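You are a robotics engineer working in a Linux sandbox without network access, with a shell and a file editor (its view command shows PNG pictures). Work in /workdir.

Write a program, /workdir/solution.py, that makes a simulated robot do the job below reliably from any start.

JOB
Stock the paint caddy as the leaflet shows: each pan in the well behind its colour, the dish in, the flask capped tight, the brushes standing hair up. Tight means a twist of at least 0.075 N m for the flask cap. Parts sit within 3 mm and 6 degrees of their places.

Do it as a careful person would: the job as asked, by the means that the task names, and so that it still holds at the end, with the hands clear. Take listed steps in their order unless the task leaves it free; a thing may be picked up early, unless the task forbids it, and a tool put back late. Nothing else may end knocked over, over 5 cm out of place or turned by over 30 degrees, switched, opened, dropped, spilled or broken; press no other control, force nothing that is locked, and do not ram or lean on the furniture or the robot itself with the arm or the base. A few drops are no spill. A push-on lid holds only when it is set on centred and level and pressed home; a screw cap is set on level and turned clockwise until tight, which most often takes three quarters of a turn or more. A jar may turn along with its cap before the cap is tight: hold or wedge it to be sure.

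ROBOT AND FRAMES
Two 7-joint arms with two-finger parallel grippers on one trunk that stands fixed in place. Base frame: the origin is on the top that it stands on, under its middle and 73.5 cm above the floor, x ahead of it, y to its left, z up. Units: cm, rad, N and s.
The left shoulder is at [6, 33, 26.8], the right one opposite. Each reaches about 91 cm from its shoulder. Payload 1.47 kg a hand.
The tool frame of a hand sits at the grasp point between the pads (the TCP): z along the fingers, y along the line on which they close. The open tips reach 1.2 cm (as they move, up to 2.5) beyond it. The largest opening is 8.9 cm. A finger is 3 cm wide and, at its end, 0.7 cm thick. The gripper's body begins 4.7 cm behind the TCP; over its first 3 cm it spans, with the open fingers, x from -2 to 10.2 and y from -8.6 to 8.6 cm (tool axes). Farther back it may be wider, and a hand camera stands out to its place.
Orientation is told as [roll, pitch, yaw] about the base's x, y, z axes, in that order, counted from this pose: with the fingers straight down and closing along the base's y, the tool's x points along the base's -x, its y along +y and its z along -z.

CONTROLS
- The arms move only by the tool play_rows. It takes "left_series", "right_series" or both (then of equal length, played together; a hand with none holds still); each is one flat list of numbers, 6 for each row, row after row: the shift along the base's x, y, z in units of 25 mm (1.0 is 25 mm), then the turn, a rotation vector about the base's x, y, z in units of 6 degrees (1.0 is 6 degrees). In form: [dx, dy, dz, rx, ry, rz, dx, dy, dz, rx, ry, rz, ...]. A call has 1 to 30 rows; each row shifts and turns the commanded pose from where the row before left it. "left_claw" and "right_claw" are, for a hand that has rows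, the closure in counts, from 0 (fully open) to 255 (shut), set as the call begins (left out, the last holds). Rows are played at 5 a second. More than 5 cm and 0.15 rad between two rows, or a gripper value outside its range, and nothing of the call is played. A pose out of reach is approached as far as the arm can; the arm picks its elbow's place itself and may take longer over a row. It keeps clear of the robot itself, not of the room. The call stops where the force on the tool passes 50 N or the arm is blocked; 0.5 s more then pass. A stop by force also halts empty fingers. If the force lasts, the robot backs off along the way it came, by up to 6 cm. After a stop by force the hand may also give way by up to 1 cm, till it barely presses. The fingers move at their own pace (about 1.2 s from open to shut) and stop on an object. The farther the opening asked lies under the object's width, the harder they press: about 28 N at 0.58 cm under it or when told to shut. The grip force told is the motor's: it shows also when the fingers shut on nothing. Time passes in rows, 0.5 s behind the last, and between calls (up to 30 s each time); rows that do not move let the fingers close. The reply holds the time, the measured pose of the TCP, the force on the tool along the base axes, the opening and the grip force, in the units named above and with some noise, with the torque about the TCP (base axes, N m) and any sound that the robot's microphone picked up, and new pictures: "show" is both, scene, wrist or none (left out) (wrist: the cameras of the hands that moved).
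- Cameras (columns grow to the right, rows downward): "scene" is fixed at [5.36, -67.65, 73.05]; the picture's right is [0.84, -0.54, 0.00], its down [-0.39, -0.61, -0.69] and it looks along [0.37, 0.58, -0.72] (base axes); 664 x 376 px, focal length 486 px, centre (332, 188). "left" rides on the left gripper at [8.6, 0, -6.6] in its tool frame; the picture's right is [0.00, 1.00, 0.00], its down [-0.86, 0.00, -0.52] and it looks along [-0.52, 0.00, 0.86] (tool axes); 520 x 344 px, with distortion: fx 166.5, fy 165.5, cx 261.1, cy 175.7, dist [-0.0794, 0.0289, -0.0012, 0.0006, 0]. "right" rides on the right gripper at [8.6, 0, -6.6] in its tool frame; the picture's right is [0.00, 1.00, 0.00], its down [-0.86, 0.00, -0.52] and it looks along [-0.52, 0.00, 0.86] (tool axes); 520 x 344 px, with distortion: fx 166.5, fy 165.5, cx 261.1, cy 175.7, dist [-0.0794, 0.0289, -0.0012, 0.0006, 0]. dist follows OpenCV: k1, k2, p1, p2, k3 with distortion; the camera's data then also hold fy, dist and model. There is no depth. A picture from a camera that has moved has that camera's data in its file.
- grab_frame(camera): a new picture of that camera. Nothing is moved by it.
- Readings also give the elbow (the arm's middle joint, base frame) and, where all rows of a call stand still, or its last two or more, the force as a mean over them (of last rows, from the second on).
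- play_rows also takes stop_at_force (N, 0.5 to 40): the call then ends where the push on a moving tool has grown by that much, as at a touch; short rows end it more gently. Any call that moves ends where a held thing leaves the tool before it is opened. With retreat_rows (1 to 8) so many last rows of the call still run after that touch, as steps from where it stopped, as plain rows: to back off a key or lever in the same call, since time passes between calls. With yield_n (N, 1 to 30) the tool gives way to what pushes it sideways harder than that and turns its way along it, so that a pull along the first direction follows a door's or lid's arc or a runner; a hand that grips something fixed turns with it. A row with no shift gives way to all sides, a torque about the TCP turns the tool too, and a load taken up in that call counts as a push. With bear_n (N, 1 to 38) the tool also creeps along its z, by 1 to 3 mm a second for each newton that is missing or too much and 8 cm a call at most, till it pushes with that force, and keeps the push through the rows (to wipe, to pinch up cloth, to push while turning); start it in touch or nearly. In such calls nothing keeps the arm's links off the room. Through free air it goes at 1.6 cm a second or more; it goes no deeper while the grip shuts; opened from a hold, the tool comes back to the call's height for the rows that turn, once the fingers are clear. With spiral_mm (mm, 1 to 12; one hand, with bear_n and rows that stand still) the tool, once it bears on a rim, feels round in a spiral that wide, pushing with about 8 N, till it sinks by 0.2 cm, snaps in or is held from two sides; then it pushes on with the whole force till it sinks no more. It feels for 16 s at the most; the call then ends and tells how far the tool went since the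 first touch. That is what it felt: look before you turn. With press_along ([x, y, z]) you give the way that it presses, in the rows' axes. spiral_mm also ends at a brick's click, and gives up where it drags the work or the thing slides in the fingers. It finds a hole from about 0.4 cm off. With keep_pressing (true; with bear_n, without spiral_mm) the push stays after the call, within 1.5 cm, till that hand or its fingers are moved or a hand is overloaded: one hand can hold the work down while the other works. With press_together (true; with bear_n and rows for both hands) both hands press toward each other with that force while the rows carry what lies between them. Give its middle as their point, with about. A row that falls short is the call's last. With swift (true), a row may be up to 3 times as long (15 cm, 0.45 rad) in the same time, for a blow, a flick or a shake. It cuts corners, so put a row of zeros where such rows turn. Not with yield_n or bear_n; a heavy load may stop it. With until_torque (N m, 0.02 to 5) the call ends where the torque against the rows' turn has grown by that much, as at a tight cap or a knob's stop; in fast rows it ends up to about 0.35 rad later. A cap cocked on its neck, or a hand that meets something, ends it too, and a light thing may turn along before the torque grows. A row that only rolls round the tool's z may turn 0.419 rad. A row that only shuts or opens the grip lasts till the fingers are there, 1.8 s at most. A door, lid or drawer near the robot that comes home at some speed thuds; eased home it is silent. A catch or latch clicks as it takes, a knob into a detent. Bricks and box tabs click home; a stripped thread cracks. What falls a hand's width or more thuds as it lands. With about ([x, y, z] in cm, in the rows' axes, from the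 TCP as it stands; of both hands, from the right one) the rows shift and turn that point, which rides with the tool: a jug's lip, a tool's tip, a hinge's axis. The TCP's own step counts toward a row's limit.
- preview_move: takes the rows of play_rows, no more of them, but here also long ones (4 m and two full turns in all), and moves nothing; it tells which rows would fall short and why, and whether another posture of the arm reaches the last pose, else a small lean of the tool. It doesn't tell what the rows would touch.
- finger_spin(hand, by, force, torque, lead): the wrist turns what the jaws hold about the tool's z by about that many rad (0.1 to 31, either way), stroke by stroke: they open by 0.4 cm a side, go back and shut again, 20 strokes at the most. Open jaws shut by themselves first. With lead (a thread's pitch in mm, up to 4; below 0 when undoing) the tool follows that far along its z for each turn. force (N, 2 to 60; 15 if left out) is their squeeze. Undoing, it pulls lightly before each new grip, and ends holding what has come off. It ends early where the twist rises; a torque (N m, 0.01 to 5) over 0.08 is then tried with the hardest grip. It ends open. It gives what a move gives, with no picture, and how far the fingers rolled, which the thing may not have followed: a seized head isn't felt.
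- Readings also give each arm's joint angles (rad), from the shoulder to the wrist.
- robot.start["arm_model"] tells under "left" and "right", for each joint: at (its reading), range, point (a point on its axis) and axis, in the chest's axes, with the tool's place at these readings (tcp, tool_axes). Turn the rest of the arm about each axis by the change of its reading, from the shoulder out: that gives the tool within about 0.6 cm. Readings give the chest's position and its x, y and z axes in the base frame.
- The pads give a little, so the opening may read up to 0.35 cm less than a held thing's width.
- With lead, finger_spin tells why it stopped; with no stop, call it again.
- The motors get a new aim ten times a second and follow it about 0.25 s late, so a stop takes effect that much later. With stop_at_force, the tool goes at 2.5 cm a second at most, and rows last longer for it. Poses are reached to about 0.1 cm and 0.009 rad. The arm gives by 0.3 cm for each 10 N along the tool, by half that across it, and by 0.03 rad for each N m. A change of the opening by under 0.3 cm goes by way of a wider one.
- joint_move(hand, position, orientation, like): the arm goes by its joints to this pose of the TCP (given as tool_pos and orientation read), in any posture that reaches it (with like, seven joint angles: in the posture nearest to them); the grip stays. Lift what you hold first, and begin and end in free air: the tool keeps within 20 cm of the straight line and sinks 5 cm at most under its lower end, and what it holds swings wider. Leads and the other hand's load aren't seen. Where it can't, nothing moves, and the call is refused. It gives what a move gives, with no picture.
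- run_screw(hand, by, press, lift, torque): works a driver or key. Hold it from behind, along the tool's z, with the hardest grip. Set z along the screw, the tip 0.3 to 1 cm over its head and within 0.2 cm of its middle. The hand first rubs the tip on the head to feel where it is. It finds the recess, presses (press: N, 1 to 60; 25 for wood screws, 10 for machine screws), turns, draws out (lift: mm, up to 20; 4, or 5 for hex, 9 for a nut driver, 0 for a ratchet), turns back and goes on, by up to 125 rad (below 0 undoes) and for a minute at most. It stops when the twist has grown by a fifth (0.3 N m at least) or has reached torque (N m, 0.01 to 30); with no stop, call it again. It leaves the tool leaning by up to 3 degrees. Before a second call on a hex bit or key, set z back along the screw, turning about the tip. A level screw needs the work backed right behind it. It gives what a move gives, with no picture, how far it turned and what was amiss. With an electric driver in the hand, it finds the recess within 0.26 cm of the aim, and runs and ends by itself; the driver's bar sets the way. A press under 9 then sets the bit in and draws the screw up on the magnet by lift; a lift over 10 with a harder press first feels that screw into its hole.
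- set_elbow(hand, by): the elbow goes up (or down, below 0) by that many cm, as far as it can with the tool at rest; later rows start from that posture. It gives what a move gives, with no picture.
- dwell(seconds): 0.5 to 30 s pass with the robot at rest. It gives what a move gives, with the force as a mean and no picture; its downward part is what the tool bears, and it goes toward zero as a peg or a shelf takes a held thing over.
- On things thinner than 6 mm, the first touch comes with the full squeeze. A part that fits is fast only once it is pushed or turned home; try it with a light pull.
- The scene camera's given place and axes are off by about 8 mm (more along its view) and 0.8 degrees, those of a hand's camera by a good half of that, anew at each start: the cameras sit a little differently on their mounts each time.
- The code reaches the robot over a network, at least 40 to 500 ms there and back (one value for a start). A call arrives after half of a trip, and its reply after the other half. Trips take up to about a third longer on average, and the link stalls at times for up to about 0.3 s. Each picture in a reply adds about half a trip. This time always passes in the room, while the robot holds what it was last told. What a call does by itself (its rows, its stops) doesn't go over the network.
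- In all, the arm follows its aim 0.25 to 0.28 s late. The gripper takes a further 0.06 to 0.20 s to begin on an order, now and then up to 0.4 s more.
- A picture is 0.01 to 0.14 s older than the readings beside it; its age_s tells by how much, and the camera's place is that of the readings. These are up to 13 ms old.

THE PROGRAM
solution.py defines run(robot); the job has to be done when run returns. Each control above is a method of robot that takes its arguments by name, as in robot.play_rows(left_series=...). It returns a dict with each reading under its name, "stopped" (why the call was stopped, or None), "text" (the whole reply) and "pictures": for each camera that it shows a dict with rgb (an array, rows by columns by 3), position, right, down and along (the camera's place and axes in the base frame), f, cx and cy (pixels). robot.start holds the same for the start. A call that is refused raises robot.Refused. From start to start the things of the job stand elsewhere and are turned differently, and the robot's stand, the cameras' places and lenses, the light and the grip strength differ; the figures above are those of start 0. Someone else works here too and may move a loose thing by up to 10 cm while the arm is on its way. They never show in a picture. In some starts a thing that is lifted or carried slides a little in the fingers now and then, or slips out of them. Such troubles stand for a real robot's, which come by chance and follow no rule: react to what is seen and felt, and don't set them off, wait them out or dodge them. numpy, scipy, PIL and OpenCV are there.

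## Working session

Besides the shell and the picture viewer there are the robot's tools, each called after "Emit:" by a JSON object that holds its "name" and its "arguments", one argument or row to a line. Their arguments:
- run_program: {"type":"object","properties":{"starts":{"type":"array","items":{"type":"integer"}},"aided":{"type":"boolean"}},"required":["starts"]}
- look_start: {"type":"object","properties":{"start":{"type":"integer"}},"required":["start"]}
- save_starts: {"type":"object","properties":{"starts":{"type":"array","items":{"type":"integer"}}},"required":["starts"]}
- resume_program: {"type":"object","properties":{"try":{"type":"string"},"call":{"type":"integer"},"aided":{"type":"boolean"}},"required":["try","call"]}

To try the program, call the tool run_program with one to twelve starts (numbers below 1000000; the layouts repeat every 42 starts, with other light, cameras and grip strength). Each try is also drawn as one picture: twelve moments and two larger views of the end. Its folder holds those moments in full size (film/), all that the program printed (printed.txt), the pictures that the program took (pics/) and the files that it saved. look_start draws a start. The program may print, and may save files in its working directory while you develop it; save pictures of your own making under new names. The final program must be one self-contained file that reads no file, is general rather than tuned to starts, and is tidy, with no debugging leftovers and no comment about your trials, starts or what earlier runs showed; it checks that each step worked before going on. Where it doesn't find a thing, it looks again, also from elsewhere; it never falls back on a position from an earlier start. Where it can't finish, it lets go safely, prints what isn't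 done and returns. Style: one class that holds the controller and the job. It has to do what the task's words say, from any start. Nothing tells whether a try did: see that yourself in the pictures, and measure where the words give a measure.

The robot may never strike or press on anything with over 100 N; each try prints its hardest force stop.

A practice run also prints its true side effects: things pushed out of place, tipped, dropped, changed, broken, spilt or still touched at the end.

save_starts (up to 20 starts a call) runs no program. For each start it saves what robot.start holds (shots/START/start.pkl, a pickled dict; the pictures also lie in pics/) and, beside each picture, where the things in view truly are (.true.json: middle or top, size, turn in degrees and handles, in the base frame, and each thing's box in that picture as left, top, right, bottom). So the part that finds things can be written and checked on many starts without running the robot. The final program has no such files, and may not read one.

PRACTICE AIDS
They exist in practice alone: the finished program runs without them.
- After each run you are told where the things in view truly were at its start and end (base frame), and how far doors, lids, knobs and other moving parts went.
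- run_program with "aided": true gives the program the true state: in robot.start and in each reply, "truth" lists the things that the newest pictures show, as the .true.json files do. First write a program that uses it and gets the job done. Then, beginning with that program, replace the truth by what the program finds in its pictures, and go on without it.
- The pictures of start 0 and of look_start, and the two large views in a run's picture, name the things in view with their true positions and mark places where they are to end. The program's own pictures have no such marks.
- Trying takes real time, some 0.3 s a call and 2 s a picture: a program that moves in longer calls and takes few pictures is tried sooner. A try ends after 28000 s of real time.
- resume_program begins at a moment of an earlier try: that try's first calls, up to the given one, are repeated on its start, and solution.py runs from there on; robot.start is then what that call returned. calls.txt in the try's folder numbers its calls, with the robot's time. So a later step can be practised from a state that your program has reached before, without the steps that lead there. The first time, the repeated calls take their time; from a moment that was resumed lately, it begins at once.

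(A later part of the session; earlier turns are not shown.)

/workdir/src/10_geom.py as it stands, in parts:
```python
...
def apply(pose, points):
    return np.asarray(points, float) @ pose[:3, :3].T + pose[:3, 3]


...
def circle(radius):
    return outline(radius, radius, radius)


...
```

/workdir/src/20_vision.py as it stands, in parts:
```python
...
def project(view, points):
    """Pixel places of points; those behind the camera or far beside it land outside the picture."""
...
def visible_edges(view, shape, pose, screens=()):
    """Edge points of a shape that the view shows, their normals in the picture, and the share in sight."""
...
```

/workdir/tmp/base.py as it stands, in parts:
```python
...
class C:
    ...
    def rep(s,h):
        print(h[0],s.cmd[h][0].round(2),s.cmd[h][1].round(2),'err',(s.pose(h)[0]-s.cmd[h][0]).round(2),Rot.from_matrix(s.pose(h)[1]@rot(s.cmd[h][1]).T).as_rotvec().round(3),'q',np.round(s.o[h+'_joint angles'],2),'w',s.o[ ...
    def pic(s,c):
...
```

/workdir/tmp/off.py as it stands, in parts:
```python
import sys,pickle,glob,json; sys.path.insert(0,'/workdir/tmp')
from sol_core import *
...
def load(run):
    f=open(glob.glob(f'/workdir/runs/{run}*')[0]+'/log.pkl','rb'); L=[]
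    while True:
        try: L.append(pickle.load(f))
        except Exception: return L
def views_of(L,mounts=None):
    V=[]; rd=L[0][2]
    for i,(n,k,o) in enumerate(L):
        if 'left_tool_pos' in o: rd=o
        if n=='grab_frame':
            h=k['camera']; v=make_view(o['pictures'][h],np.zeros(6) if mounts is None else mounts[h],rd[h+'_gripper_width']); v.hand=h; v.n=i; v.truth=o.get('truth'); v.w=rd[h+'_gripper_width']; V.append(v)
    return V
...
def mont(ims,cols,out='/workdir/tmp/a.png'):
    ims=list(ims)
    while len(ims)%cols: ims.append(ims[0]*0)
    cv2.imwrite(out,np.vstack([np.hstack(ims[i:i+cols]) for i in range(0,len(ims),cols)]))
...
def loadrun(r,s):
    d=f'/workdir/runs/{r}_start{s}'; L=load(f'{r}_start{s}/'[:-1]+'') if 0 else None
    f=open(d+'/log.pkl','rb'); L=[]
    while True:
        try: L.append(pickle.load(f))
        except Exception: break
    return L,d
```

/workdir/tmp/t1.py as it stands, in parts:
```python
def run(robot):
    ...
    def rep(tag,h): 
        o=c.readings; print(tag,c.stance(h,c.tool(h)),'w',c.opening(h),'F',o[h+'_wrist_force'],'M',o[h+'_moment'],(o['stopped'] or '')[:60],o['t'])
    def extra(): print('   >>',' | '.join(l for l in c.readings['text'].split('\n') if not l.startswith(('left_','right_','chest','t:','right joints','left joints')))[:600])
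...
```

Emit:
{"name": "run_program", "arguments": {
  "starts": [2],
  "aided": true
}}

```text
start 2: the program ran to its end; ended at 872 s after 530 calls; force stops 0; side effects: none; picture: runs/012_start2/film.png
truly, at the start (base frame, cm): paint caddy middle [24.8, -3.4, 1.4], turned -97.0 degrees; yellow paint pan middle [34.9, -28.5, 0.7], turned -80.0 degrees; orange paint pan middle [22.5, -31.4, 0.7], turned -101.0 degrees; red paint pan middle [45.8, -19.9, 0.7], turned -99.0 degrees; pink paint pan middle [29.4, -27.1, 0.7], turned -95.0 degrees; purple paint pan middle [52.1, -25.9, 0.7], turned -90.0 degrees; blue paint pan middle [11.6, -16.3, 0.7], turned -87.0 degrees; teal paint pan middle [28.1, -33.8, 0.7], turned -41.0 degrees; green paint pan middle [40.5, -27.1, 0.7], turned -76.0 degrees; beige paint pan middle [17.8, -21.1, 0.7], turned -80.0 degrees; brown paint pan middle [40.2, -32.2, 0.7], turned -61.0 degrees; grey paint pan middle [30.1, -21.4, 0.7], turned -106.0 degrees; black paint pan middle [38.8, -22.4, 0.7], turned 113.0 degrees; mixing dish middle [42.9, -13.2, 0.9], turned -114.0 degrees; square water flask middle [43.8, -5.4, 3.1], turned -113.0 degrees; thin red brush middle [35.3, 20.4, 1.7], turned -90.0 degrees
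truly, at the end (base frame, cm): paint caddy middle [25.1, -3.6, 1.4], turned -97.0 degrees; yellow paint pan middle [28.0, 7.3, 2.9], turned 83.0 degrees; orange paint pan middle [27.7, 4.5, 2.9], turned -97.0 degrees; red paint pan middle [27.3, 1.7, 2.9], turned -97.0 degrees; pink paint pan middle [27.0, -1.0, 2.9], turned -97.0 degrees; purple paint pan middle [26.6, -3.8, 2.9], turned -97.0 degrees; blue paint pan middle [26.3, -6.5, 2.9], turned 83.0 degrees; teal paint pan middle [22.5, 8.0, 2.9], turned 83.0 degrees; green paint pan middle [22.2, 5.2, 2.9], turned 83.0 degrees; beige paint pan middle [21.8, 2.5, 2.9], turned -97.0 degrees; brown paint pan middle [21.5, -0.3, 2.9], turned 83.0 degrees; grey paint pan middle [21.1, -3.1, 2.9], turned -97.0 degrees; black paint pan middle [20.8, -5.9, 2.9], turned -97.0 degrees; mixing dish middle [20.5, -12.3, 3.1], turned -89.0 degrees; square water flask middle [27.0, -13.0, 4.4], turned -97.0 degrees; thin red brush middle [32.0, 6.1, 8.6], turned -141.0 degrees
3.43,  0.  ]), -95.8)
[327 571s]   lower False err [-0.26 -0.17  1.42] pitch 0.04 spiral 
[327 571s]   put FAILED w 2.85 None
[329 574s] PLAN cap {} ('right', array([29.63,  0.74, 10.38,  0.  ,  2.81]), 4.2) dt 0.1
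[332 576s]   again cap LOST [ 27.94 -13.08   8.32] d [0. 0.] sc -0.01 miss 1.11 []
[332 576s]   pick False w 4.24 None
[356 607s] found; missing ['cap'] leaflets [(array([53.25,  5.25,  0.  ]), -6.0)] dt 1.0
[380 636s] found; missing ['cap'] leaflets [(array([53.25,  5.25,  0.  ]), -6.0)] dt 0.9
[404 664s] found; missing ['cap'] leaflets [(array([53.25,  5.25,  0.  ]), -6.0)] dt 0.9
[428 692s] found; missing ['cap'] leaflets [(array([53.25,  5.25,  0.  ]), -6.0)] dt 0.9
[452 719s] found; missing ['cap'] leaflets [(array([53.25,  5.25,  0.  ]), -6.0)] dt 0.9
[476 749s] found; missing ['cap'] leaflets [(array([53.25,  5.25,  0.  ]), -6.0)] dt 1.0
Not done: the cap is not in its place.
[476 749s] PLAN black brush {} ('left', array([29.63, -0.31,  3.86, -0.5 ,  3.46]), 2.5) dt 0.1
[482 761s]   again black brush ok [35.18 23.95  1.91] d [-0.05  0.15] sc 0.43 miss 0.17 []
[484 765s]   pick True w 1.09 
[488 773s]   hold d [ 0.01 -0.05] -0.2 deg sc 0.29 [30.59 -5.55 12.42] []
[491 795s]   lower True err [-0.07  0.06  0.  ] pitch 1.07 spiral 
[494 798s]   placed black brush off 1.37 (array([ 0.12, -0.68, -0.17]), 'sc 0.50') goal [30.54 -5.49  8.6 ] []
[494 798s] PLAN blue brush {} ('left', array([32.37, -0.53,  3.77, -0.5 ,  3.69]), 2.3) dt 0.1
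[498 806s]   again blue brush ok [35.18 16.68  1.82] d [0.13 0.  ] sc 0.51 miss 0.18 []
[500 810s]   pick True w 0.9 
[504 818s]   hold d [-0.09  0.11] -0.1 deg sc 0.28 [31.27  0.51 12.25] []
[507 833s]   lower True err [ 0.13 -0.47 -0.29] pitch 1.07 spiral  sank and bears again, or is held from two sides; the comm
[510 835s]   placed blue brush off inf None goal [31.14  0.48  8.6 ] []
[510 835s] PLAN red brush {} ('left', array([30.8 , -0.42,  3.6 , -0.5 ,  3.58]), 2.1) dt 0.1
[514 843s]   again red brush ok [35.07 20.36  1.67] d [-0.05  0.19] sc 0.49 miss 0.20 [([35.3, 20.4, 1.8], -90.0, 90)]
[516 848s]   pick True w 0.68 
[521 857s]   hold d [ 0.02 -0.02] -0.2 deg sc 0.36 [31.8   6.44 12.45] [([31.8, 6.5, 12.6], -141.0, 0)]
[521 857s]   caddy True (array([25.09, -3.67,  0.  ]), -96.6)
[523 861s]   lower True err [-0.01 -0.01 -0.21] pitch 1.07  
[526 864s]   placed red brush off 0.20 (array([ 0.08, -0.02, -0.05]), 'sc 0.47') goal [31.96  6.1   8.6 ] [([32.0, 6.1, 8.6], -141.0, 0)]
[530 872s] END done 17
.
.
.
```

```bash
cd /workdir && cat runs/012_start2/printed.txt | head -130 | cut -c1-230
```

```text
[40 58s] calib right True (array([24.8, -3.4,  0. ]), -96.4, 'tilt', 0.0) [-0.07, -0.075, 0.508, 0.008, -0.006, 0.001]
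[58 88s] calib left True (array([24.8, -3.4,  0. ]), -96.5, 'tilt', 0.0) [0.616, -0.504, -0.091, -0.009, -0.001, -0.006]
[72 106s] found; missing [] leaflets [(array([53.25,  5.25,  0.  ]), -6.0)] dt 12.0
[72 106s] PLAN blue pan {} ('right', array([17.71,  1.24,  3.54,  0.3 ,  0.38]), 4.6) dt 0.0
[76 125s]   again blue pan ok [ 11.62 -16.27   0.71] d [-0.08  0.09] sc 0.52 miss 0.23 [([11.6, -16.3, 0.7], -87.0, 0)]
[78 129s]   pick True w 3.2 
[84 141s]   hold d [ 0.1  -0.06] -1.7 deg sc 0.40 [26.09 -6.37  5.12] [([26.1, -6.4, 4.9], 83.0, 4)]
[87 161s]   lower True err [0.16 0.21 0.14] pitch 0.33 spiral 
[90 164s]   placed blue pan off 0.21 (array([ 0.15,  0.07, -0.11]), 'sc 0.58') goal [26.09 -6.39  2.92] [([26.2, -6.2, 2.9], 84.0, 0)]
[90 164s] PLAN purple pan {} ('right', array([46.63,  0.15,  3.21,  0.  ,  4.55]), 4.6) dt 0.1
[94 170s]   again purple pan ok [ 52.07 -25.92   0.72] d [-0.03 -0.02] sc 0.49 miss 0.11 [([52.1, -25.9, 0.7], -90.0, 0)]
[96 174s]   pick True w 3.21 
[100 179s]   hold d [-0.06  0.05] 0.9 deg sc 0.42 [26.39 -3.73  4.97] [([26.4, -3.7, 5.0], -97.0, 0)]
[100 179s]   caddy True (array([24.91, -3.31,  0.  ]), -96.0)
[102 182s]   lower True err [-0.    0.08 -0.05] pitch -0.02  he force on the tool changed by as much as was asked; the 
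[105 185s]   placed purple pan off 0.05 (array([ 0.03, -0.03,  0.  ]), 'sc 0.52') goal [26.5  -3.48  2.92] [([26.5, -3.4, 2.9], -96.0, 0)]
[105 185s] PLAN pink pan {} ('right', array([24.08,  0.25,  3.21,  0.  ,  4.4 ]), 4.0) dt 0.1
[109 190s]   again pink pan ok [ 29.34 -27.15   0.71] d [-0.03  0.  ] sc 0.54 miss 0.10 [([29.4, -27.1, 0.7], -95.0, 0)]
[111 194s]   pick True w 3.25 
[115 199s]   hold d [ 0.06 -0.04] -0.7 deg sc 0.42 [26.73 -0.69  5.05] [([26.7, -0.7, 5.0], -95.0, 0)]
[118 220s]   lower True err [0.11 0.08 0.03] pitch 0.01 spiral 
[121 223s]   placed pink pan off 0.16 (array([-0.09,  0.09,  0.01]), 'sc 0.47') goal [26.77 -0.69  2.92] [([26.9, -0.6, 2.9], -96.0, 0)]
[121 223s] PLAN red pan {} ('right', array([41.87,  0.32,  3.21,  0.  ,  4.24]), 4.6) dt 0.1
[125 229s]   again red pan ok [ 45.82 -19.91   0.71] d [ 0.04 -0.02] sc 0.47 miss 0.12 [([45.8, -19.9, 0.7], -99.0, 0)]
[127 234s]   pick True w 3.22 
[131 240s]   hold d [-0.09  0.16] 2.7 deg sc 0.46 [27.02  1.99  4.78] [([27.0, 2.1, 5.0], -96.0, 0)]
[131 240s]   caddy True (array([25.01, -3.23,  0.  ]), -95.8)
[133 243s]   lower True err [-0.   -0.01 -0.09] pitch -0.05  he force on the tool changed by as much as was asked; the 
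[136 246s]   placed red pan off 0.11 (array([ 0.05,  0.03, -0.06]), 'sc 0.51') goal [27.17  2.18  2.92] [([27.2, 2.3, 2.9], -96.0, 0)]
[140 246s] PLAN orange pan {} ('right', array([16.58,  0.1 ,  3.54, -0.3 ,  4.43]), 4.6) dt 0.1
[144 252s]   again orange pan ok [ 22.47 -31.47   0.71] d [-0.02  0.01] sc 0.52 miss 0.25 [([22.5, -31.4, 0.7], -101.0, 0)]
[146 256s]   pick True w 3.19 
[150 261s]   hold d [0.04 0.06] -1.1 deg sc 0.45 [27.5   4.92  4.98] [([27.5, 4.9, 5.1], -96.0, 0)]
[152 265s]   lower True err [-0.02  0.02 -0.04] pitch -0.28  he force on the tool changed by as much as was asked; the 
[155 267s]   placed orange pan off 0.09 (array([ 0.  , -0.03, -0.01]), 'sc 0.51') goal [27.48  4.99  2.92] [([27.5, 5.0, 2.9], -96.0, 0)]
[155 267s] PLAN yellow pan {} ('right', array([29.26,  0.15,  3.21,  0.  ,  1.61]), 4.6) dt 0.1
[159 273s]   again yellow pan ok [ 34.88 -28.55   0.71] d [-0.05  0.02] sc 0.57 miss 0.17 [([34.9, -28.5, 0.7], -80.0, 0)]
[161 278s]   pick True w 3.18 
[165 284s]   hold d [0.07 0.1 ] -0.7 deg sc 0.41 [27.84  7.75  4.9 ] [([27.8, 7.7, 4.7], 84.0, 0)]
[167 287s]   lower True err [-0.01  0.09  0.17] pitch 0.01  he force on the tool changed by as much as was asked; the 
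[170 290s]   placed yellow pan off 0.05 (array([-0.01, -0.02, -0.02]), 'sc 0.49') goal [27.76  7.78  2.92] [([27.7, 7.8, 2.9], 84.0, 0)]
[170 290s] PLAN black pan {} ('right', array([34.46,  0.31,  3.21,  0.  ,  1.73]), 4.6) dt 0.1
[174 296s]   again black pan ok [ 38.78 -22.43   0.71] d [-0.01 -0.04] sc 0.56 miss 0.06 [([38.8, -22.4, 0.7], 113.0, 0)]
[176 300s]   pick True w 3.17 
[180 306s]   hold d [-0.06  0.07] 4.5 deg sc 0.51 [20.77 -5.6   4.94] [([20.8, -5.6, 5.0], -96.0, 0)]
[182 310s]   lower True err [ 0.03  0.04 -0.02] pitch -0.08  he force on the tool changed by as much as was asked; the 
[185 313s]   placed black pan off 0.12 (array([ 0.  ,  0.03, -0.06]), 'sc 0.59') goal [20.73 -5.54  2.92] [([20.7, -5.5, 2.9], -96.0, 0)]
[185 313s] PLAN grey pan {} ('right', array([26.8 ,  0.45,  3.21,  0.  ,  3.99]), 4.6) dt 0.1
[189 318s]   again grey pan ok [ 30.13 -21.43   0.71] d [-0.06  0.01] sc 0.49 miss 0.08 [([30.1, -21.4, 0.7], -106.0, 0)]
[191 322s]   pick True w 3.24 
[195 327s]   hold d [ 0.05 -0.12] -2.4 deg sc 0.44 [21.06 -2.79  5.08] [([21.0, -2.8, 5.0], -97.0, 0)]
[197 330s]   lower True err [-0.03  0.07  0.17] pitch 0.04  he force on the tool changed by as much as was asked; the 
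[200 332s]   placed grey pan off 0.06 (array([0.03, 0.01, 0.04]), 'sc 0.48') goal [21.03 -2.79  2.92] [([21.0, -2.8, 2.9], -96.0, 0)]
[200 332s] PLAN brown pan {} ('right', array([34.18,  0.02,  3.21,  0.  ,  2.05]), 4.6) dt 0.1
[204 338s]   again brown pan ok [ 40.19 -32.21   0.72] d [ 0. -0.] sc 0.57 miss 0.13 [([40.2, -32.2, 0.7], -61.0, 0)]
[206 343s]   pick True w 3.2 
[210 348s]   hold d [-0.04  0.07] 2.6 deg sc 0.48 [21.37 -0.15  4.87] [([21.4, -0.1, 5.0], 84.0, 0)]
[212 352s]   lower True err [ 0.02  0.01 -0.02] pitch -0.05  he force on the tool changed by as much as was asked; the 
[215 354s]   placed brown pan off 0.19 (array([0.03, 0.14, 0.06]), 'sc 0.58') goal [21.29 -0.    2.92] [([21.3, 0.0, 2.9], 84.0, 0)]
[219 354s] PLAN beige pan {} ('right', array([16.8 ,  0.79,  3.54, -0.3 ,  4.11]), 4.6) dt 0.1
[223 360s]   again beige pan ok [ 17.81 -21.16   0.71] d [-0.01 -0.01] sc 0.48 miss 0.30 [([17.8, -21.1, 0.7], -80.0, 0)]
[225 364s]   pick True w 3.21 
[229 369s]   hold d [-0.02  0.09] 1.6 deg sc 0.36 [21.62  2.73  4.85] [([21.6, 2.8, 4.9], -96.0, 0)]
[231 373s]   lower True err [-0.04 -0.   -0.05] pitch -0.33  he force on the tool changed by as much as was asked; the 
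[234 375s]   placed beige pan off 0.14 (array([ 0.01, -0.05, -0.04]), 'sc 0.51') goal [21.62  2.78  2.92] [([21.6, 2.9, 2.9], -96.0, 0)]
[234 375s] PLAN green pan {} ('right', array([34.98,  0.17,  3.21,  0.  ,  1.66]), 4.6) dt 0.1
[238 381s]   again green pan ok [ 40.46 -27.17   0.72] d [-0.04 -0.02] sc 0.56 miss 0.17 [([40.5, -27.1, 0.7], -76.0, 0)]
[240 386s]   pick True w 3.23 
[244 392s]   hold d [-0.02  0.01] 2.7 deg sc 0.45 [21.92  5.46  4.93] [([21.9, 5.5, 5.0], 84.0, 0)]
[246 395s]   lower True err [-0.03  0.05  0.01] pitch -0.05  he force on the tool changed by as much as was asked; the 
[249 398s]   placed green pan off 0.16 (array([ 0.03, -0.08,  0.06]), 'sc 0.53') goal [21.88  5.59  2.92] [([21.9, 5.6, 2.9], 84.0, 0)]
[250 398s] PLAN teal pan {} ('right', array([22.15, -0.04,  3.21,  0.  ,  2.5 ]), 4.6) dt 0.0
[254 404s]   again teal pan ok [ 28.08 -33.82   0.71] d [-0.07  0.04] sc 0.49 miss 0.10 [([28.1, -33.8, 0.7], -41.0, 0)]
[256 408s]   pick True w 3.21 
[260 413s]   hold d [-0.07  0.09] 0.6 deg sc 0.48 [22.1   8.3   4.91] [([22.1, 8.4, 5.0], 84.0, 0)]
[263 434s]   lower True err [ 0.03  0.05 -0.11] pitch -0.01 spiral 
[266 437s]   placed teal pan off 0.17 (array([ 0.05,  0.11, -0.08]), 'sc 0.52') goal [22.17  8.38  2.92] [([22.2, 8.5, 2.9], 85.0, 0)]
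[266 437s] PLAN dish {} ('right', array([41.91,  0.49,  3.07,  0.  ,  3.2 ]), 6.9) dt 0.6
[270 442s]   again dish ok [ 42.87 -13.24   0.84] d [-0.05 -0.09] sc 0.63 miss 0.15 [([42.9, -13.2, 0.9], -114.0, 0)]
[272 447s]   pick True w 5.59 
[276 452s]   hold d [-0.05 -0.01] -0.7 deg sc 0.50 [ 20.54 -11.96   5.17] [([20.6, -11.8, 5.2], -88.0, 0)]
[279 459s]   lower True err [-0.29 -0.01 -0.05] pitch 0.01 spiral t sank and bears again, or is held from two sides; the com
[282 462s]   placed dish off 0.17 (array([0.06, 0.  , 0.04]), 'sc 0.45') goal [ 20.6  -11.87   3.04] [([20.3, -11.8, 3.1], -89.0, 0)]
[282 462s] PLAN flask {} ('right', array([46.84,  0.63,  5.04,  0.  ,  3.69]), 4.8) dt 0.2
[286 467s]   again flask ok [43.84 -5.41  3.09] d [ 0.04 -0.08] sc 0.43 miss 0.17 [([43.8, -5.4, 3.1], -113.0, 0)]
[288 471s]   pick True w 3.4 
[292 476s]   hold d [-0.07 -0.02] -1.1 deg sc 0.41 [ 28.17 -12.73   7.39] [([28.2, -12.6, 7.4], -96.0, 0)]
[295 484s]   lower True err [-0.26  0.02  0.01] pitch 0.02 spiral t sank and bears again, or is held from two sides; the com
[298 486s]   placed flask off inf None goal [ 28.16 -12.64   4.29] [([27.9, -12.6, 4.3], -96.0, 0)]
[298 486s] PLAN cap {} ('right', array([51.82,  0.75,  2.77,  0.  ,  2.92]), 4.2) dt 0.1
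[302 492s]   again cap ok [44.12  2.12  0.7 ] d [ 0.08 -0.07] sc 0.46 miss 0.32 []
[304 496s]   pick True w 2.88 
[308 501s]   hold d [ 0.05 -0.08] -1.6 deg sc 0.32 [ 28.19 -12.7    9.67] []
[311 521s]   lower False err [ 0.1  -0.36  0.69] pitch 0.03 spiral 
[316 526s]   hold d [0.07 0.03] -1.0 deg sc 0.11 [ 28.24 -12.62   9.61] []
[319 546s]   lower False err [-0.18  0.18  2.05] pitch 0.04 spiral 
[324 551s]   hold d [ 0.02 -0.06] 0.5 deg sc 0.12 [ 28.23 -12.72   9.66] []
[324 551s]   caddy True (array([25.02, -3.43,  0.  ]), -95.8)
[327 571s]   lower False err [-0.26 -0.17  1.42] pitch 0.04 spiral 
[327 571s]   put FAILED w 2.85 None
[329 574s] PLAN cap {} ('right', array([29.63,  0.74, 10.38,  0.  ,  2.81]), 4.2) dt 0.1
[332 576s]   again cap LOST [ 27.94 -13.08   8.32] d [0. 0.] sc -0.01 miss 1.11 []
[332 576s]   pick False w 4.24 None
[356 607s] found; missing ['cap'] leaflets [(array([53.25,  5.25,  0.  ]), -6.0)] dt 1.0
[380 636s] found; missing ['cap'] leaflets [(array([53.25,  5.25,  0.  ]), -6.0)] dt 0.9
[404 664s] found; missing ['cap'] leaflets [(array([53.25,  5.25,  0.  ]), -6.0)] dt 0.9
[428 692s] found; missing ['cap'] leaflets [(array([53.25,  5.25,  0.  ]), -6.0)] dt 0.9
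[452 719s] found; missing ['cap'] leaflets [(array([53.25,  5.25,  0.  ]), -6.0)] dt 0.9
[476 749s] found; missing ['cap'] leaflets [(array([53.25,  5.25,  0.  ]), -6.0)] dt 1.0
Not done: the cap is not in its place.
[476 749s] PLAN black brush {} ('left', array([29.63, -0.31,  3.86, -0.5 ,  3.46]), 2.5) dt 0.1
[482 761s]   again black brush ok [35.18 23.95  1.91] d [-0.05  0.15] sc 0.43 miss 0.17 []
[484 765s]   pick True w 1.09 
[488 773s]   hold d [ 0.01 -0.05] -0.2 deg sc 0.29 [30.59 -5.55 12.42] []
[491 795s]   lower True err [-0.07  0.06  0.  ] pitch 1.07 spiral 
[494 798s]   placed black brush off 1.37 (array([ 0.12, -0.68, -0.17]), 'sc 0.50') goal [30.54 -5.49  8.6 ] []
[494 798s] PLAN blue brush {} ('left', array([32.37, -0.53,  3.77, -0.5 ,  3.69]), 2.3) dt 0.1
[498 806s]   again blue brush ok [35.18 16.68  1.82] d [0.13 0.  ] sc 0.51 miss 0.18 []
[500 810s]   pick True w 0.9 
[504 818s]   hold d [-0.09  0.11] -0.1 deg sc 0.28 [31.27  0.51 12.25] []
[507 833s]   lower True err [ 0.13 -0.47 -0.29] pitch 1.07 spiral  sank and bears again, or is held from two sides; the comm
[510 835s]   placed blue brush off inf None goal [31.14  0.48  8.6 ] []
[510 835s] PLAN red brush {} ('left', array([30.8 , -0.42,  3.6 , -0.5 ,  3.58]), 2.1) dt 0.1
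[514 843s]   again red brush ok [35.07 20.36  1.67] d [-0.05  0.19] sc 0.49 miss 0.20 [([35.3, 20.4, 1.8], -90.0, 90)]
[516 848s]   pick True w 0.68 
[521 857s]   hold d [ 0.02 -0.02] -0.2 deg sc 0.36 [31.8   6.44 12.45] [([31.8, 6.5, 12.6], -141.0, 0)]
[521 857s]   caddy True (array([25.09, -3.67,  0.  ]), -96.6)
[523 861s]   lower True err [-0.01 -0.01 -0.21] pitch 1.07  
[526 864s]   placed red brush off 0.20 (array([ 0.08, -0.02, -0.05]), 'sc 0.47') goal [31.96  6.1   8.6 ] [([32.0, 6.1, 8.6], -141.0, 0)]
[530 872s] END done 17
```

View /workdir/runs/012_start2/film.png

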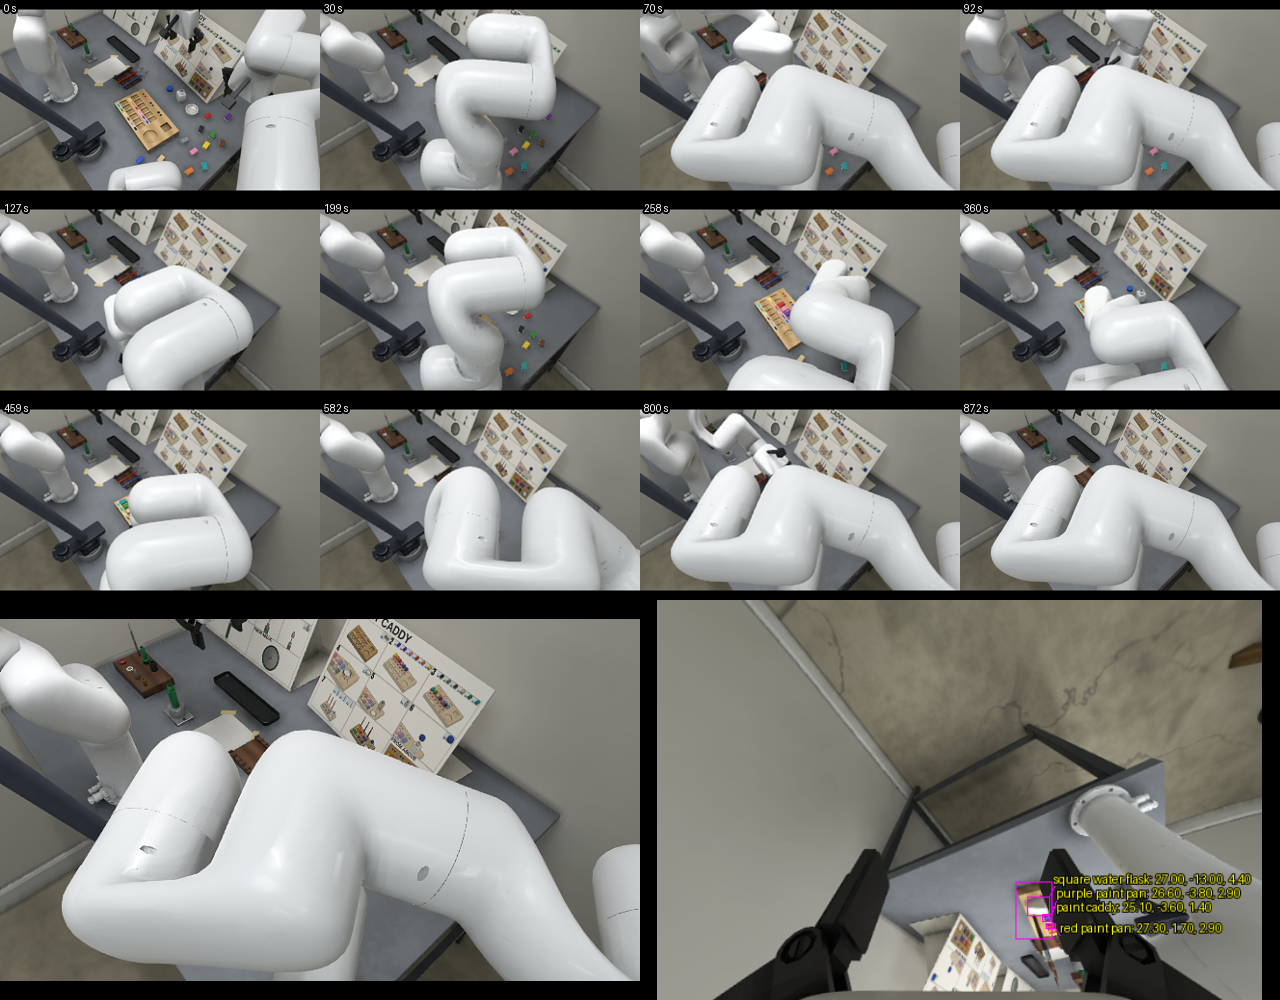

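```bash
cd /workdir && cat > tmp/v.py <<'EOF'
import sys; sys.path.insert(0,'/workdir/tmp')
from off import *
def getrun(r,s):
    L,d=loadrun(r,s); E=[]
    f=open(d+'/ev.pkl','rb')
    while True:
        try: E.append(pickle.load(f))
        except Exception: break
    mounts={'left':np.zeros(6),'right':np.zeros(6)}
    for e in E:
        if e[1]=='calib': mounts[e[2]]=e[4]
    return L,E,views_of(L,mounts),mounts
def full(v,k=1,items=()):
    im=np.clip(v.rgb,0,255).astype(np.uint8)[:,:,::-1].copy()
    if k!=1: im=cv2.resize(im,None,fx=k,fy=k,interpolation=cv2.INTER_CUBIC)
    for shape,pose in items:
        pts,_,_=visible_edges(v,shape,pose)
        for u in (project(v,apply(pose,pts))+.5)*k-.5: cv2.circle(im,tuple(np.round(u).astype(int).tolist()),1,(0,255,0),-1)
    im=im[::-1,::-1].copy(); cv2.putText(im,str(v.n),(3,14),0,.5,(0,255,255)); return im
def texts(L,a,b):
    for i in range(a,b+1):
        n,k,o=L[i]; kk={x:(y if not isinstance(y,list) or len(y)<8 else len(y)//6) for x,y in k.items()}
        h='left' if any('left' in str(x) for x in list(k.keys())+[k.get('hand',''),k.get('camera','')]) else 'right'
        print(i,n,kk,*( [o['t'],o[h+'_tool_pos'],'F',o[h+'_wrist_force'],'M',o[h+'_moment'],'w',o[h+'_gripper_width'],o[h+'_grip_force'],o['stopped'],o.get('sound','')] if h+'_tool_pos' in o else []))
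if __name__=='__main__':
    r,s=sys.argv[1],sys.argv[2]; L,E,V,m=getrun(r,s)
    a,b=map(int,sys.argv[3:5]); texts(L,a,b)
    ims=[full(v) for v in V if a<=v.n<=b]
    if ims: mont(ims,min(3,len(ims)))
EOF
python3 tmp/v.py 012 2 290 333 | cut -c1-330; grep -c . runs/012_start2/calls.txt
```

```text
290 joint_move {'hand': 'right', 'position': [28.16324931011142, -12.625220414797933, 13.0], 'like': [0.743408161207028, -0.44040100853128406, 0.0, 2.7671860666138017, -4.479984437970448e-05, 0.8147266044016603, -0.7252365484613699], 'orientation': [0.0, -9.268489390493665e-05, -1.6725246189266691]} 474.5 [28.09, -12.65, 12.98] 
291 play_rows {'right_series': 3} 475.9 [28.16, -12.61, 9.36] F [0.4, -0.4, 0.4] M [0.04, 0.02, 0.0] w 3.4 21.8 None 
292 grab_frame {'camera': 'right'}
293 play_rows {'right_series': [0.0014126010383051836, 0.010067605174806005, -0.44429945936417853, 0.1881914416204021, -0.023078159669126918, 0.0027799064661720497]} 477.3 [28.22, -12.55, 8.31] F [-0.2, 0.0, -0.3] M [-0.03, 0.02, 0.04] w 3.4 21.9 None 
294 play_rows {'right_series': 10, 'stop_at_force': 3} 478.8 [28.21, -12.6, 7.94] F [0.2, 0.7, 0.4] M [-0.02, -0.01, 0.02] w 3.4 21.8 stopped in row 4 (right hand): the force on the tool changed by as much as was asked; the commanded pose now lies on the row's line, as far along as the tool got 
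295 play_rows {'right_series': 2, 'bear_n': 8, 'spiral_mm': 4, 'press_along': [0, 0, -1]} 483.6 [27.91, -12.58, 6.3] F [0.0, -0.1, 0.8] M [0.03, -0.01, -0.01] w 3.4 22.2 stopped in row 2 (right hand): it sank and bears again, or is held from two sides; the commanded pose is now the measured one 
296 play_rows {'right_series': 2, 'right_claw': 129} 485.2 [27.92, -12.57, 6.3] F [0.7, 0.4, 0.7] M [-0.01, 0.01, 0.03] w 4.41 0.1 None 
297 play_rows {'right_series': 2} 486.3 [27.85, -12.65, 9.86] F [0.3, 0.5, 0.2] M [-0.04, 0.03, 0.02] w 4.41 0.0 None 
298 grab_frame {'camera': 'right'}
299 play_rows {'right_series': 3, 'right_claw': 134} 488.6 [27.94, -12.66, 12.95] F [-0.4, 0.4, 0.4] M [-0.01, 0.02, 0.04] w 4.31 0.0 None 
300 joint_move {'hand': 'right', 'position': [44.03904946739469, 2.1908099491778614, 13.0], 'like': [0.7463812862818754, 0.27075687240694135, 0.0, 1.995528050578487, 0.00014901301330983355, 0.8749852845667081, 0.2208327214367829], 'orientation': [0.0, 0.0, -2.6157233414253778]} 490.6 [44.14, 2.19, 13.01] F [0.3, 0.5, 0.1] M [0.0
301 play_rows {'right_series': 4} 492.2 [43.99, 2.2, 6.29] F [-0.1, 0.4, -0.2] M [-0.02, -0.01, -0.03] w 4.31 0.0 None 
302 grab_frame {'camera': 'right'}
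303 play_rows {'right_series': 2, 'stop_at_force': 6} 494.7 [44.1, 2.13, 2.83] F [-0.3, 1.1, 0.3] M [0.0, 0.02, 0.02] w 4.31 0.1 None 
304 play_rows {'right_series': 2, 'right_claw': 255} 496.2 [44.06, 2.12, 2.84] F [-0.3, -0.8, -0.3] M [0.04, -0.02, -0.02] w 2.88 21.6 None 
305 play_rows {'right_series': 5} 498.0 [44.17, 2.14, 13.04] F [-0.7, 0.0, -0.3] M [0.01, -0.01, -0.06] w 2.88 21.5 None 
306 joint_move {'hand': 'right', 'position': [28.12073711747943, -12.67128827230339, 13.0], 'like': [0.7432486654147944, -0.44297792368944416, 0.0, 2.7691061389753973, 4.3424782393102314e-05, 0.8153637824663622, 0.05994161112005569], 'orientation': [0.0, -4.993713831586535e-05, -2.4579227828766754]} 499.8 [28.04, -12.66, 13.06] 
307 play_rows {'right_series': 2} 500.9 [28.17, -12.71, 11.76] F [0.6, 0.7, 0.4] M [-0.02, 0.0, 0.01] w 2.88 22.1 None 
308 grab_frame {'camera': 'right'}
309 play_rows {'right_series': [-0.03645386119014375, -0.02339282234229927, -0.47305194188720706, 0.16539502226558592, -0.20288020470671517, -0.0055817561176170595]} 502.4 [28.06, -12.75, 10.63] F [0.5, -0.1, -0.4] M [-0.01, 0.0, -0.04] w 2.88 21.8 None 
310 play_rows {'right_series': 8, 'stop_at_force': 3} 504.0 [27.99, -12.69, 9.99] F [-0.3, 1.5, 0.0] M [0.06, -0.03, 0.0] w 2.88 21.9 stopped in row 4 (right hand): the force on the tool changed by as much as was asked; the commanded pose now lies on the row's line, as far along as the tool got 
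311 play_rows {'right_series': 2, 'bear_n': 8, 'spiral_mm': 4, 'press_along': [0, 0, -1]} 521.1 [28.14, -13.1, 9.65] F [1.4, 3.9, 6.0] M [0.21, -0.05, 0.0] w 2.88 21.5 None 
312 play_rows {'right_series': 2} 522.3 [27.87, -13.07, 11.19] F [0.4, 0.1, -0.6] M [-0.01, -0.05, -0.04] w 2.88 21.7 None 
313 play_rows {'right_series': 2} 523.5 [27.79, -13.05, 13.08] F [-0.6, 0.4, -0.7] M [-0.01, 0.01, 0.01] w 2.88 22.1 None 
314 joint_move {'hand': 'right', 'position': [28.04802388027321, -12.795621362099933, 13.0], 'like': [0.7386093340715689, -0.4712945394268467, 0.0, 2.796782693846374, 0.007941955411902464, 0.7891774341517702, -0.21199037871988669], 'orientation': [0.0, 0.02737101156955929, -2.1961233950775254]} 524.7 [28.03, -12.83, 13.04] F [-0
315 play_rows {'right_series': 2} 525.8 [28.1, -12.77, 11.7] F [0.4, 0.5, -0.2] M [0.0, -0.04, 0.03] w 2.88 21.5 None 
316 grab_frame {'camera': 'right'}
317 play_rows {'right_series': [-0.027344126902501386, -0.03416415346077173, -0.4355289491661679, 0.1346166506217778, -0.09021416003575151, 0.00952787548802904]} 527.3 [28.14, -12.68, 11.19] F [-2.5, 0.1, 8.7] M [-0.03, 0.0, -0.02] w 2.88 21.9 None 
318 play_rows {'right_series': 11, 'stop_at_force': 3} 528.4 [28.13, -12.67, 11.18] F [1.0, 0.3, -0.7] M [0.05, -0.01, 0.01] w 2.88 21.9 stopped in row 2 (right hand): the force on the tool changed by as much as was asked; the commanded pose now lies on the row's line, as far along as the tool got 
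319 play_rows {'right_series': 2, 'bear_n': 8, 'spiral_mm': 4, 'press_along': [0, 0, -1]} 545.6 [27.83, -12.67, 11.03] F [3.2, -3.6, 11.3] M [-0.18, -0.09, -0.02] w 2.88 22.1 None 
320 play_rows {'right_series': 2} 546.7 [27.75, -12.89, 11.16] F [0.7, 0.1, -0.1] M [-0.03, 0.02, 0.0] w 2.88 22.1 None 
321 play_rows {'right_series': 2} 547.9 [27.78, -13.01, 12.99] F [-0.6, 0.3, 0.0] M [0.02, 0.01, -0.01] w 2.88 21.9 None 
322 joint_move {'hand': 'right', 'position': [27.866636552755818, -12.770178378588376, 13.0], 'like': [0.7549113737906569, -0.48935710956582973, 0.0, 2.813936261127459, -0.02096032814277852, 0.7745802685078533, 0.3481173269981648], 'orientation': [0.0, 0.04485485381956753, -2.7197221706758246]} 549.5 [27.85, -12.79, 13.01] F [-0
323 play_rows {'right_series': 2} 550.7 [27.97, -12.78, 11.66] F [0.3, -0.7, 0.5] M [-0.02, -0.02, -0.01] w 2.88 21.7 None 
324 grab_frame {'camera': 'right'}
325 play_rows {'right_series': [0.005274925795018248, -0.09946632332831981, -0.46086451405700257, -0.027652556170939587, 0.07080419991681848, 0.0012762518376231331]} 552.1 [28.12, -12.87, 11.02] F [-0.3, -1.5, 8.8] M [0.09, 0.05, -0.03] w 2.88 22.2 None 
326 play_rows {'right_series': 10, 'stop_at_force': 3} 553.3 [28.04, -12.92, 11.01] F [0.0, -1.2, 0.6] M [0.02, 0.06, 0.0] w 2.88 21.5 stopped in row 2 (right hand): the force on the tool changed by as much as was asked; the commanded pose now lies on the row's line, as far along as the tool got 
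327 play_rows {'right_series': 2, 'bear_n': 8, 'spiral_mm': 4, 'press_along': [0, 0, -1]} 570.6 [27.68, -13.17, 10.34] F [-1.4, -2.6, 8.8] M [-0.33, -0.14, -0.03] w 2.85 21.6 None 
328 play_rows {'right_series': 2, 'right_claw': 144} 572.5 [27.66, -13.18, 10.35] F [-0.5, 1.1, -0.3] M [0.02, -0.03, 0.0] w 3.83 0.1 None 
329 play_rows {'right_series': 2} 573.7 [27.39, -13.3, 13.43] F [0.0, -0.2, -0.7] M [-0.03, -0.03, 0.02] w 3.83 0.1 None 
330 play_rows {'right_series': 2, 'right_claw': 134} 574.9 [27.44, -13.27, 13.51] F [1.1, -0.7, -0.8] M [0.01, 0.01, 0.01] w 4.24 0.1 None 
331 joint_move {'hand': 'right', 'position': [27.937929271634854, -13.082388328865939, 13.875303445874888], 'like': [0.7372251482427239, -0.48100419062188493, 0.0, 2.768147845091758, 3.5296333740469426e-05, 0.8542974440013886, 0.32839821110660594], 'orientation': [0.0, 0.0, -2.7323959614221733]} 575.9 [27.94, -13.08, 13.87] F [-
332 grab_frame {'camera': 'right'}
333 play_rows {'right_series': 2, 'right_claw': 0} 578.2 [27.93, -13.06, 13.86] F [0.0, -0.1, 0.3] M [-0.02, 0.03, 0.04] w 8.85 0.1 None 
530
```

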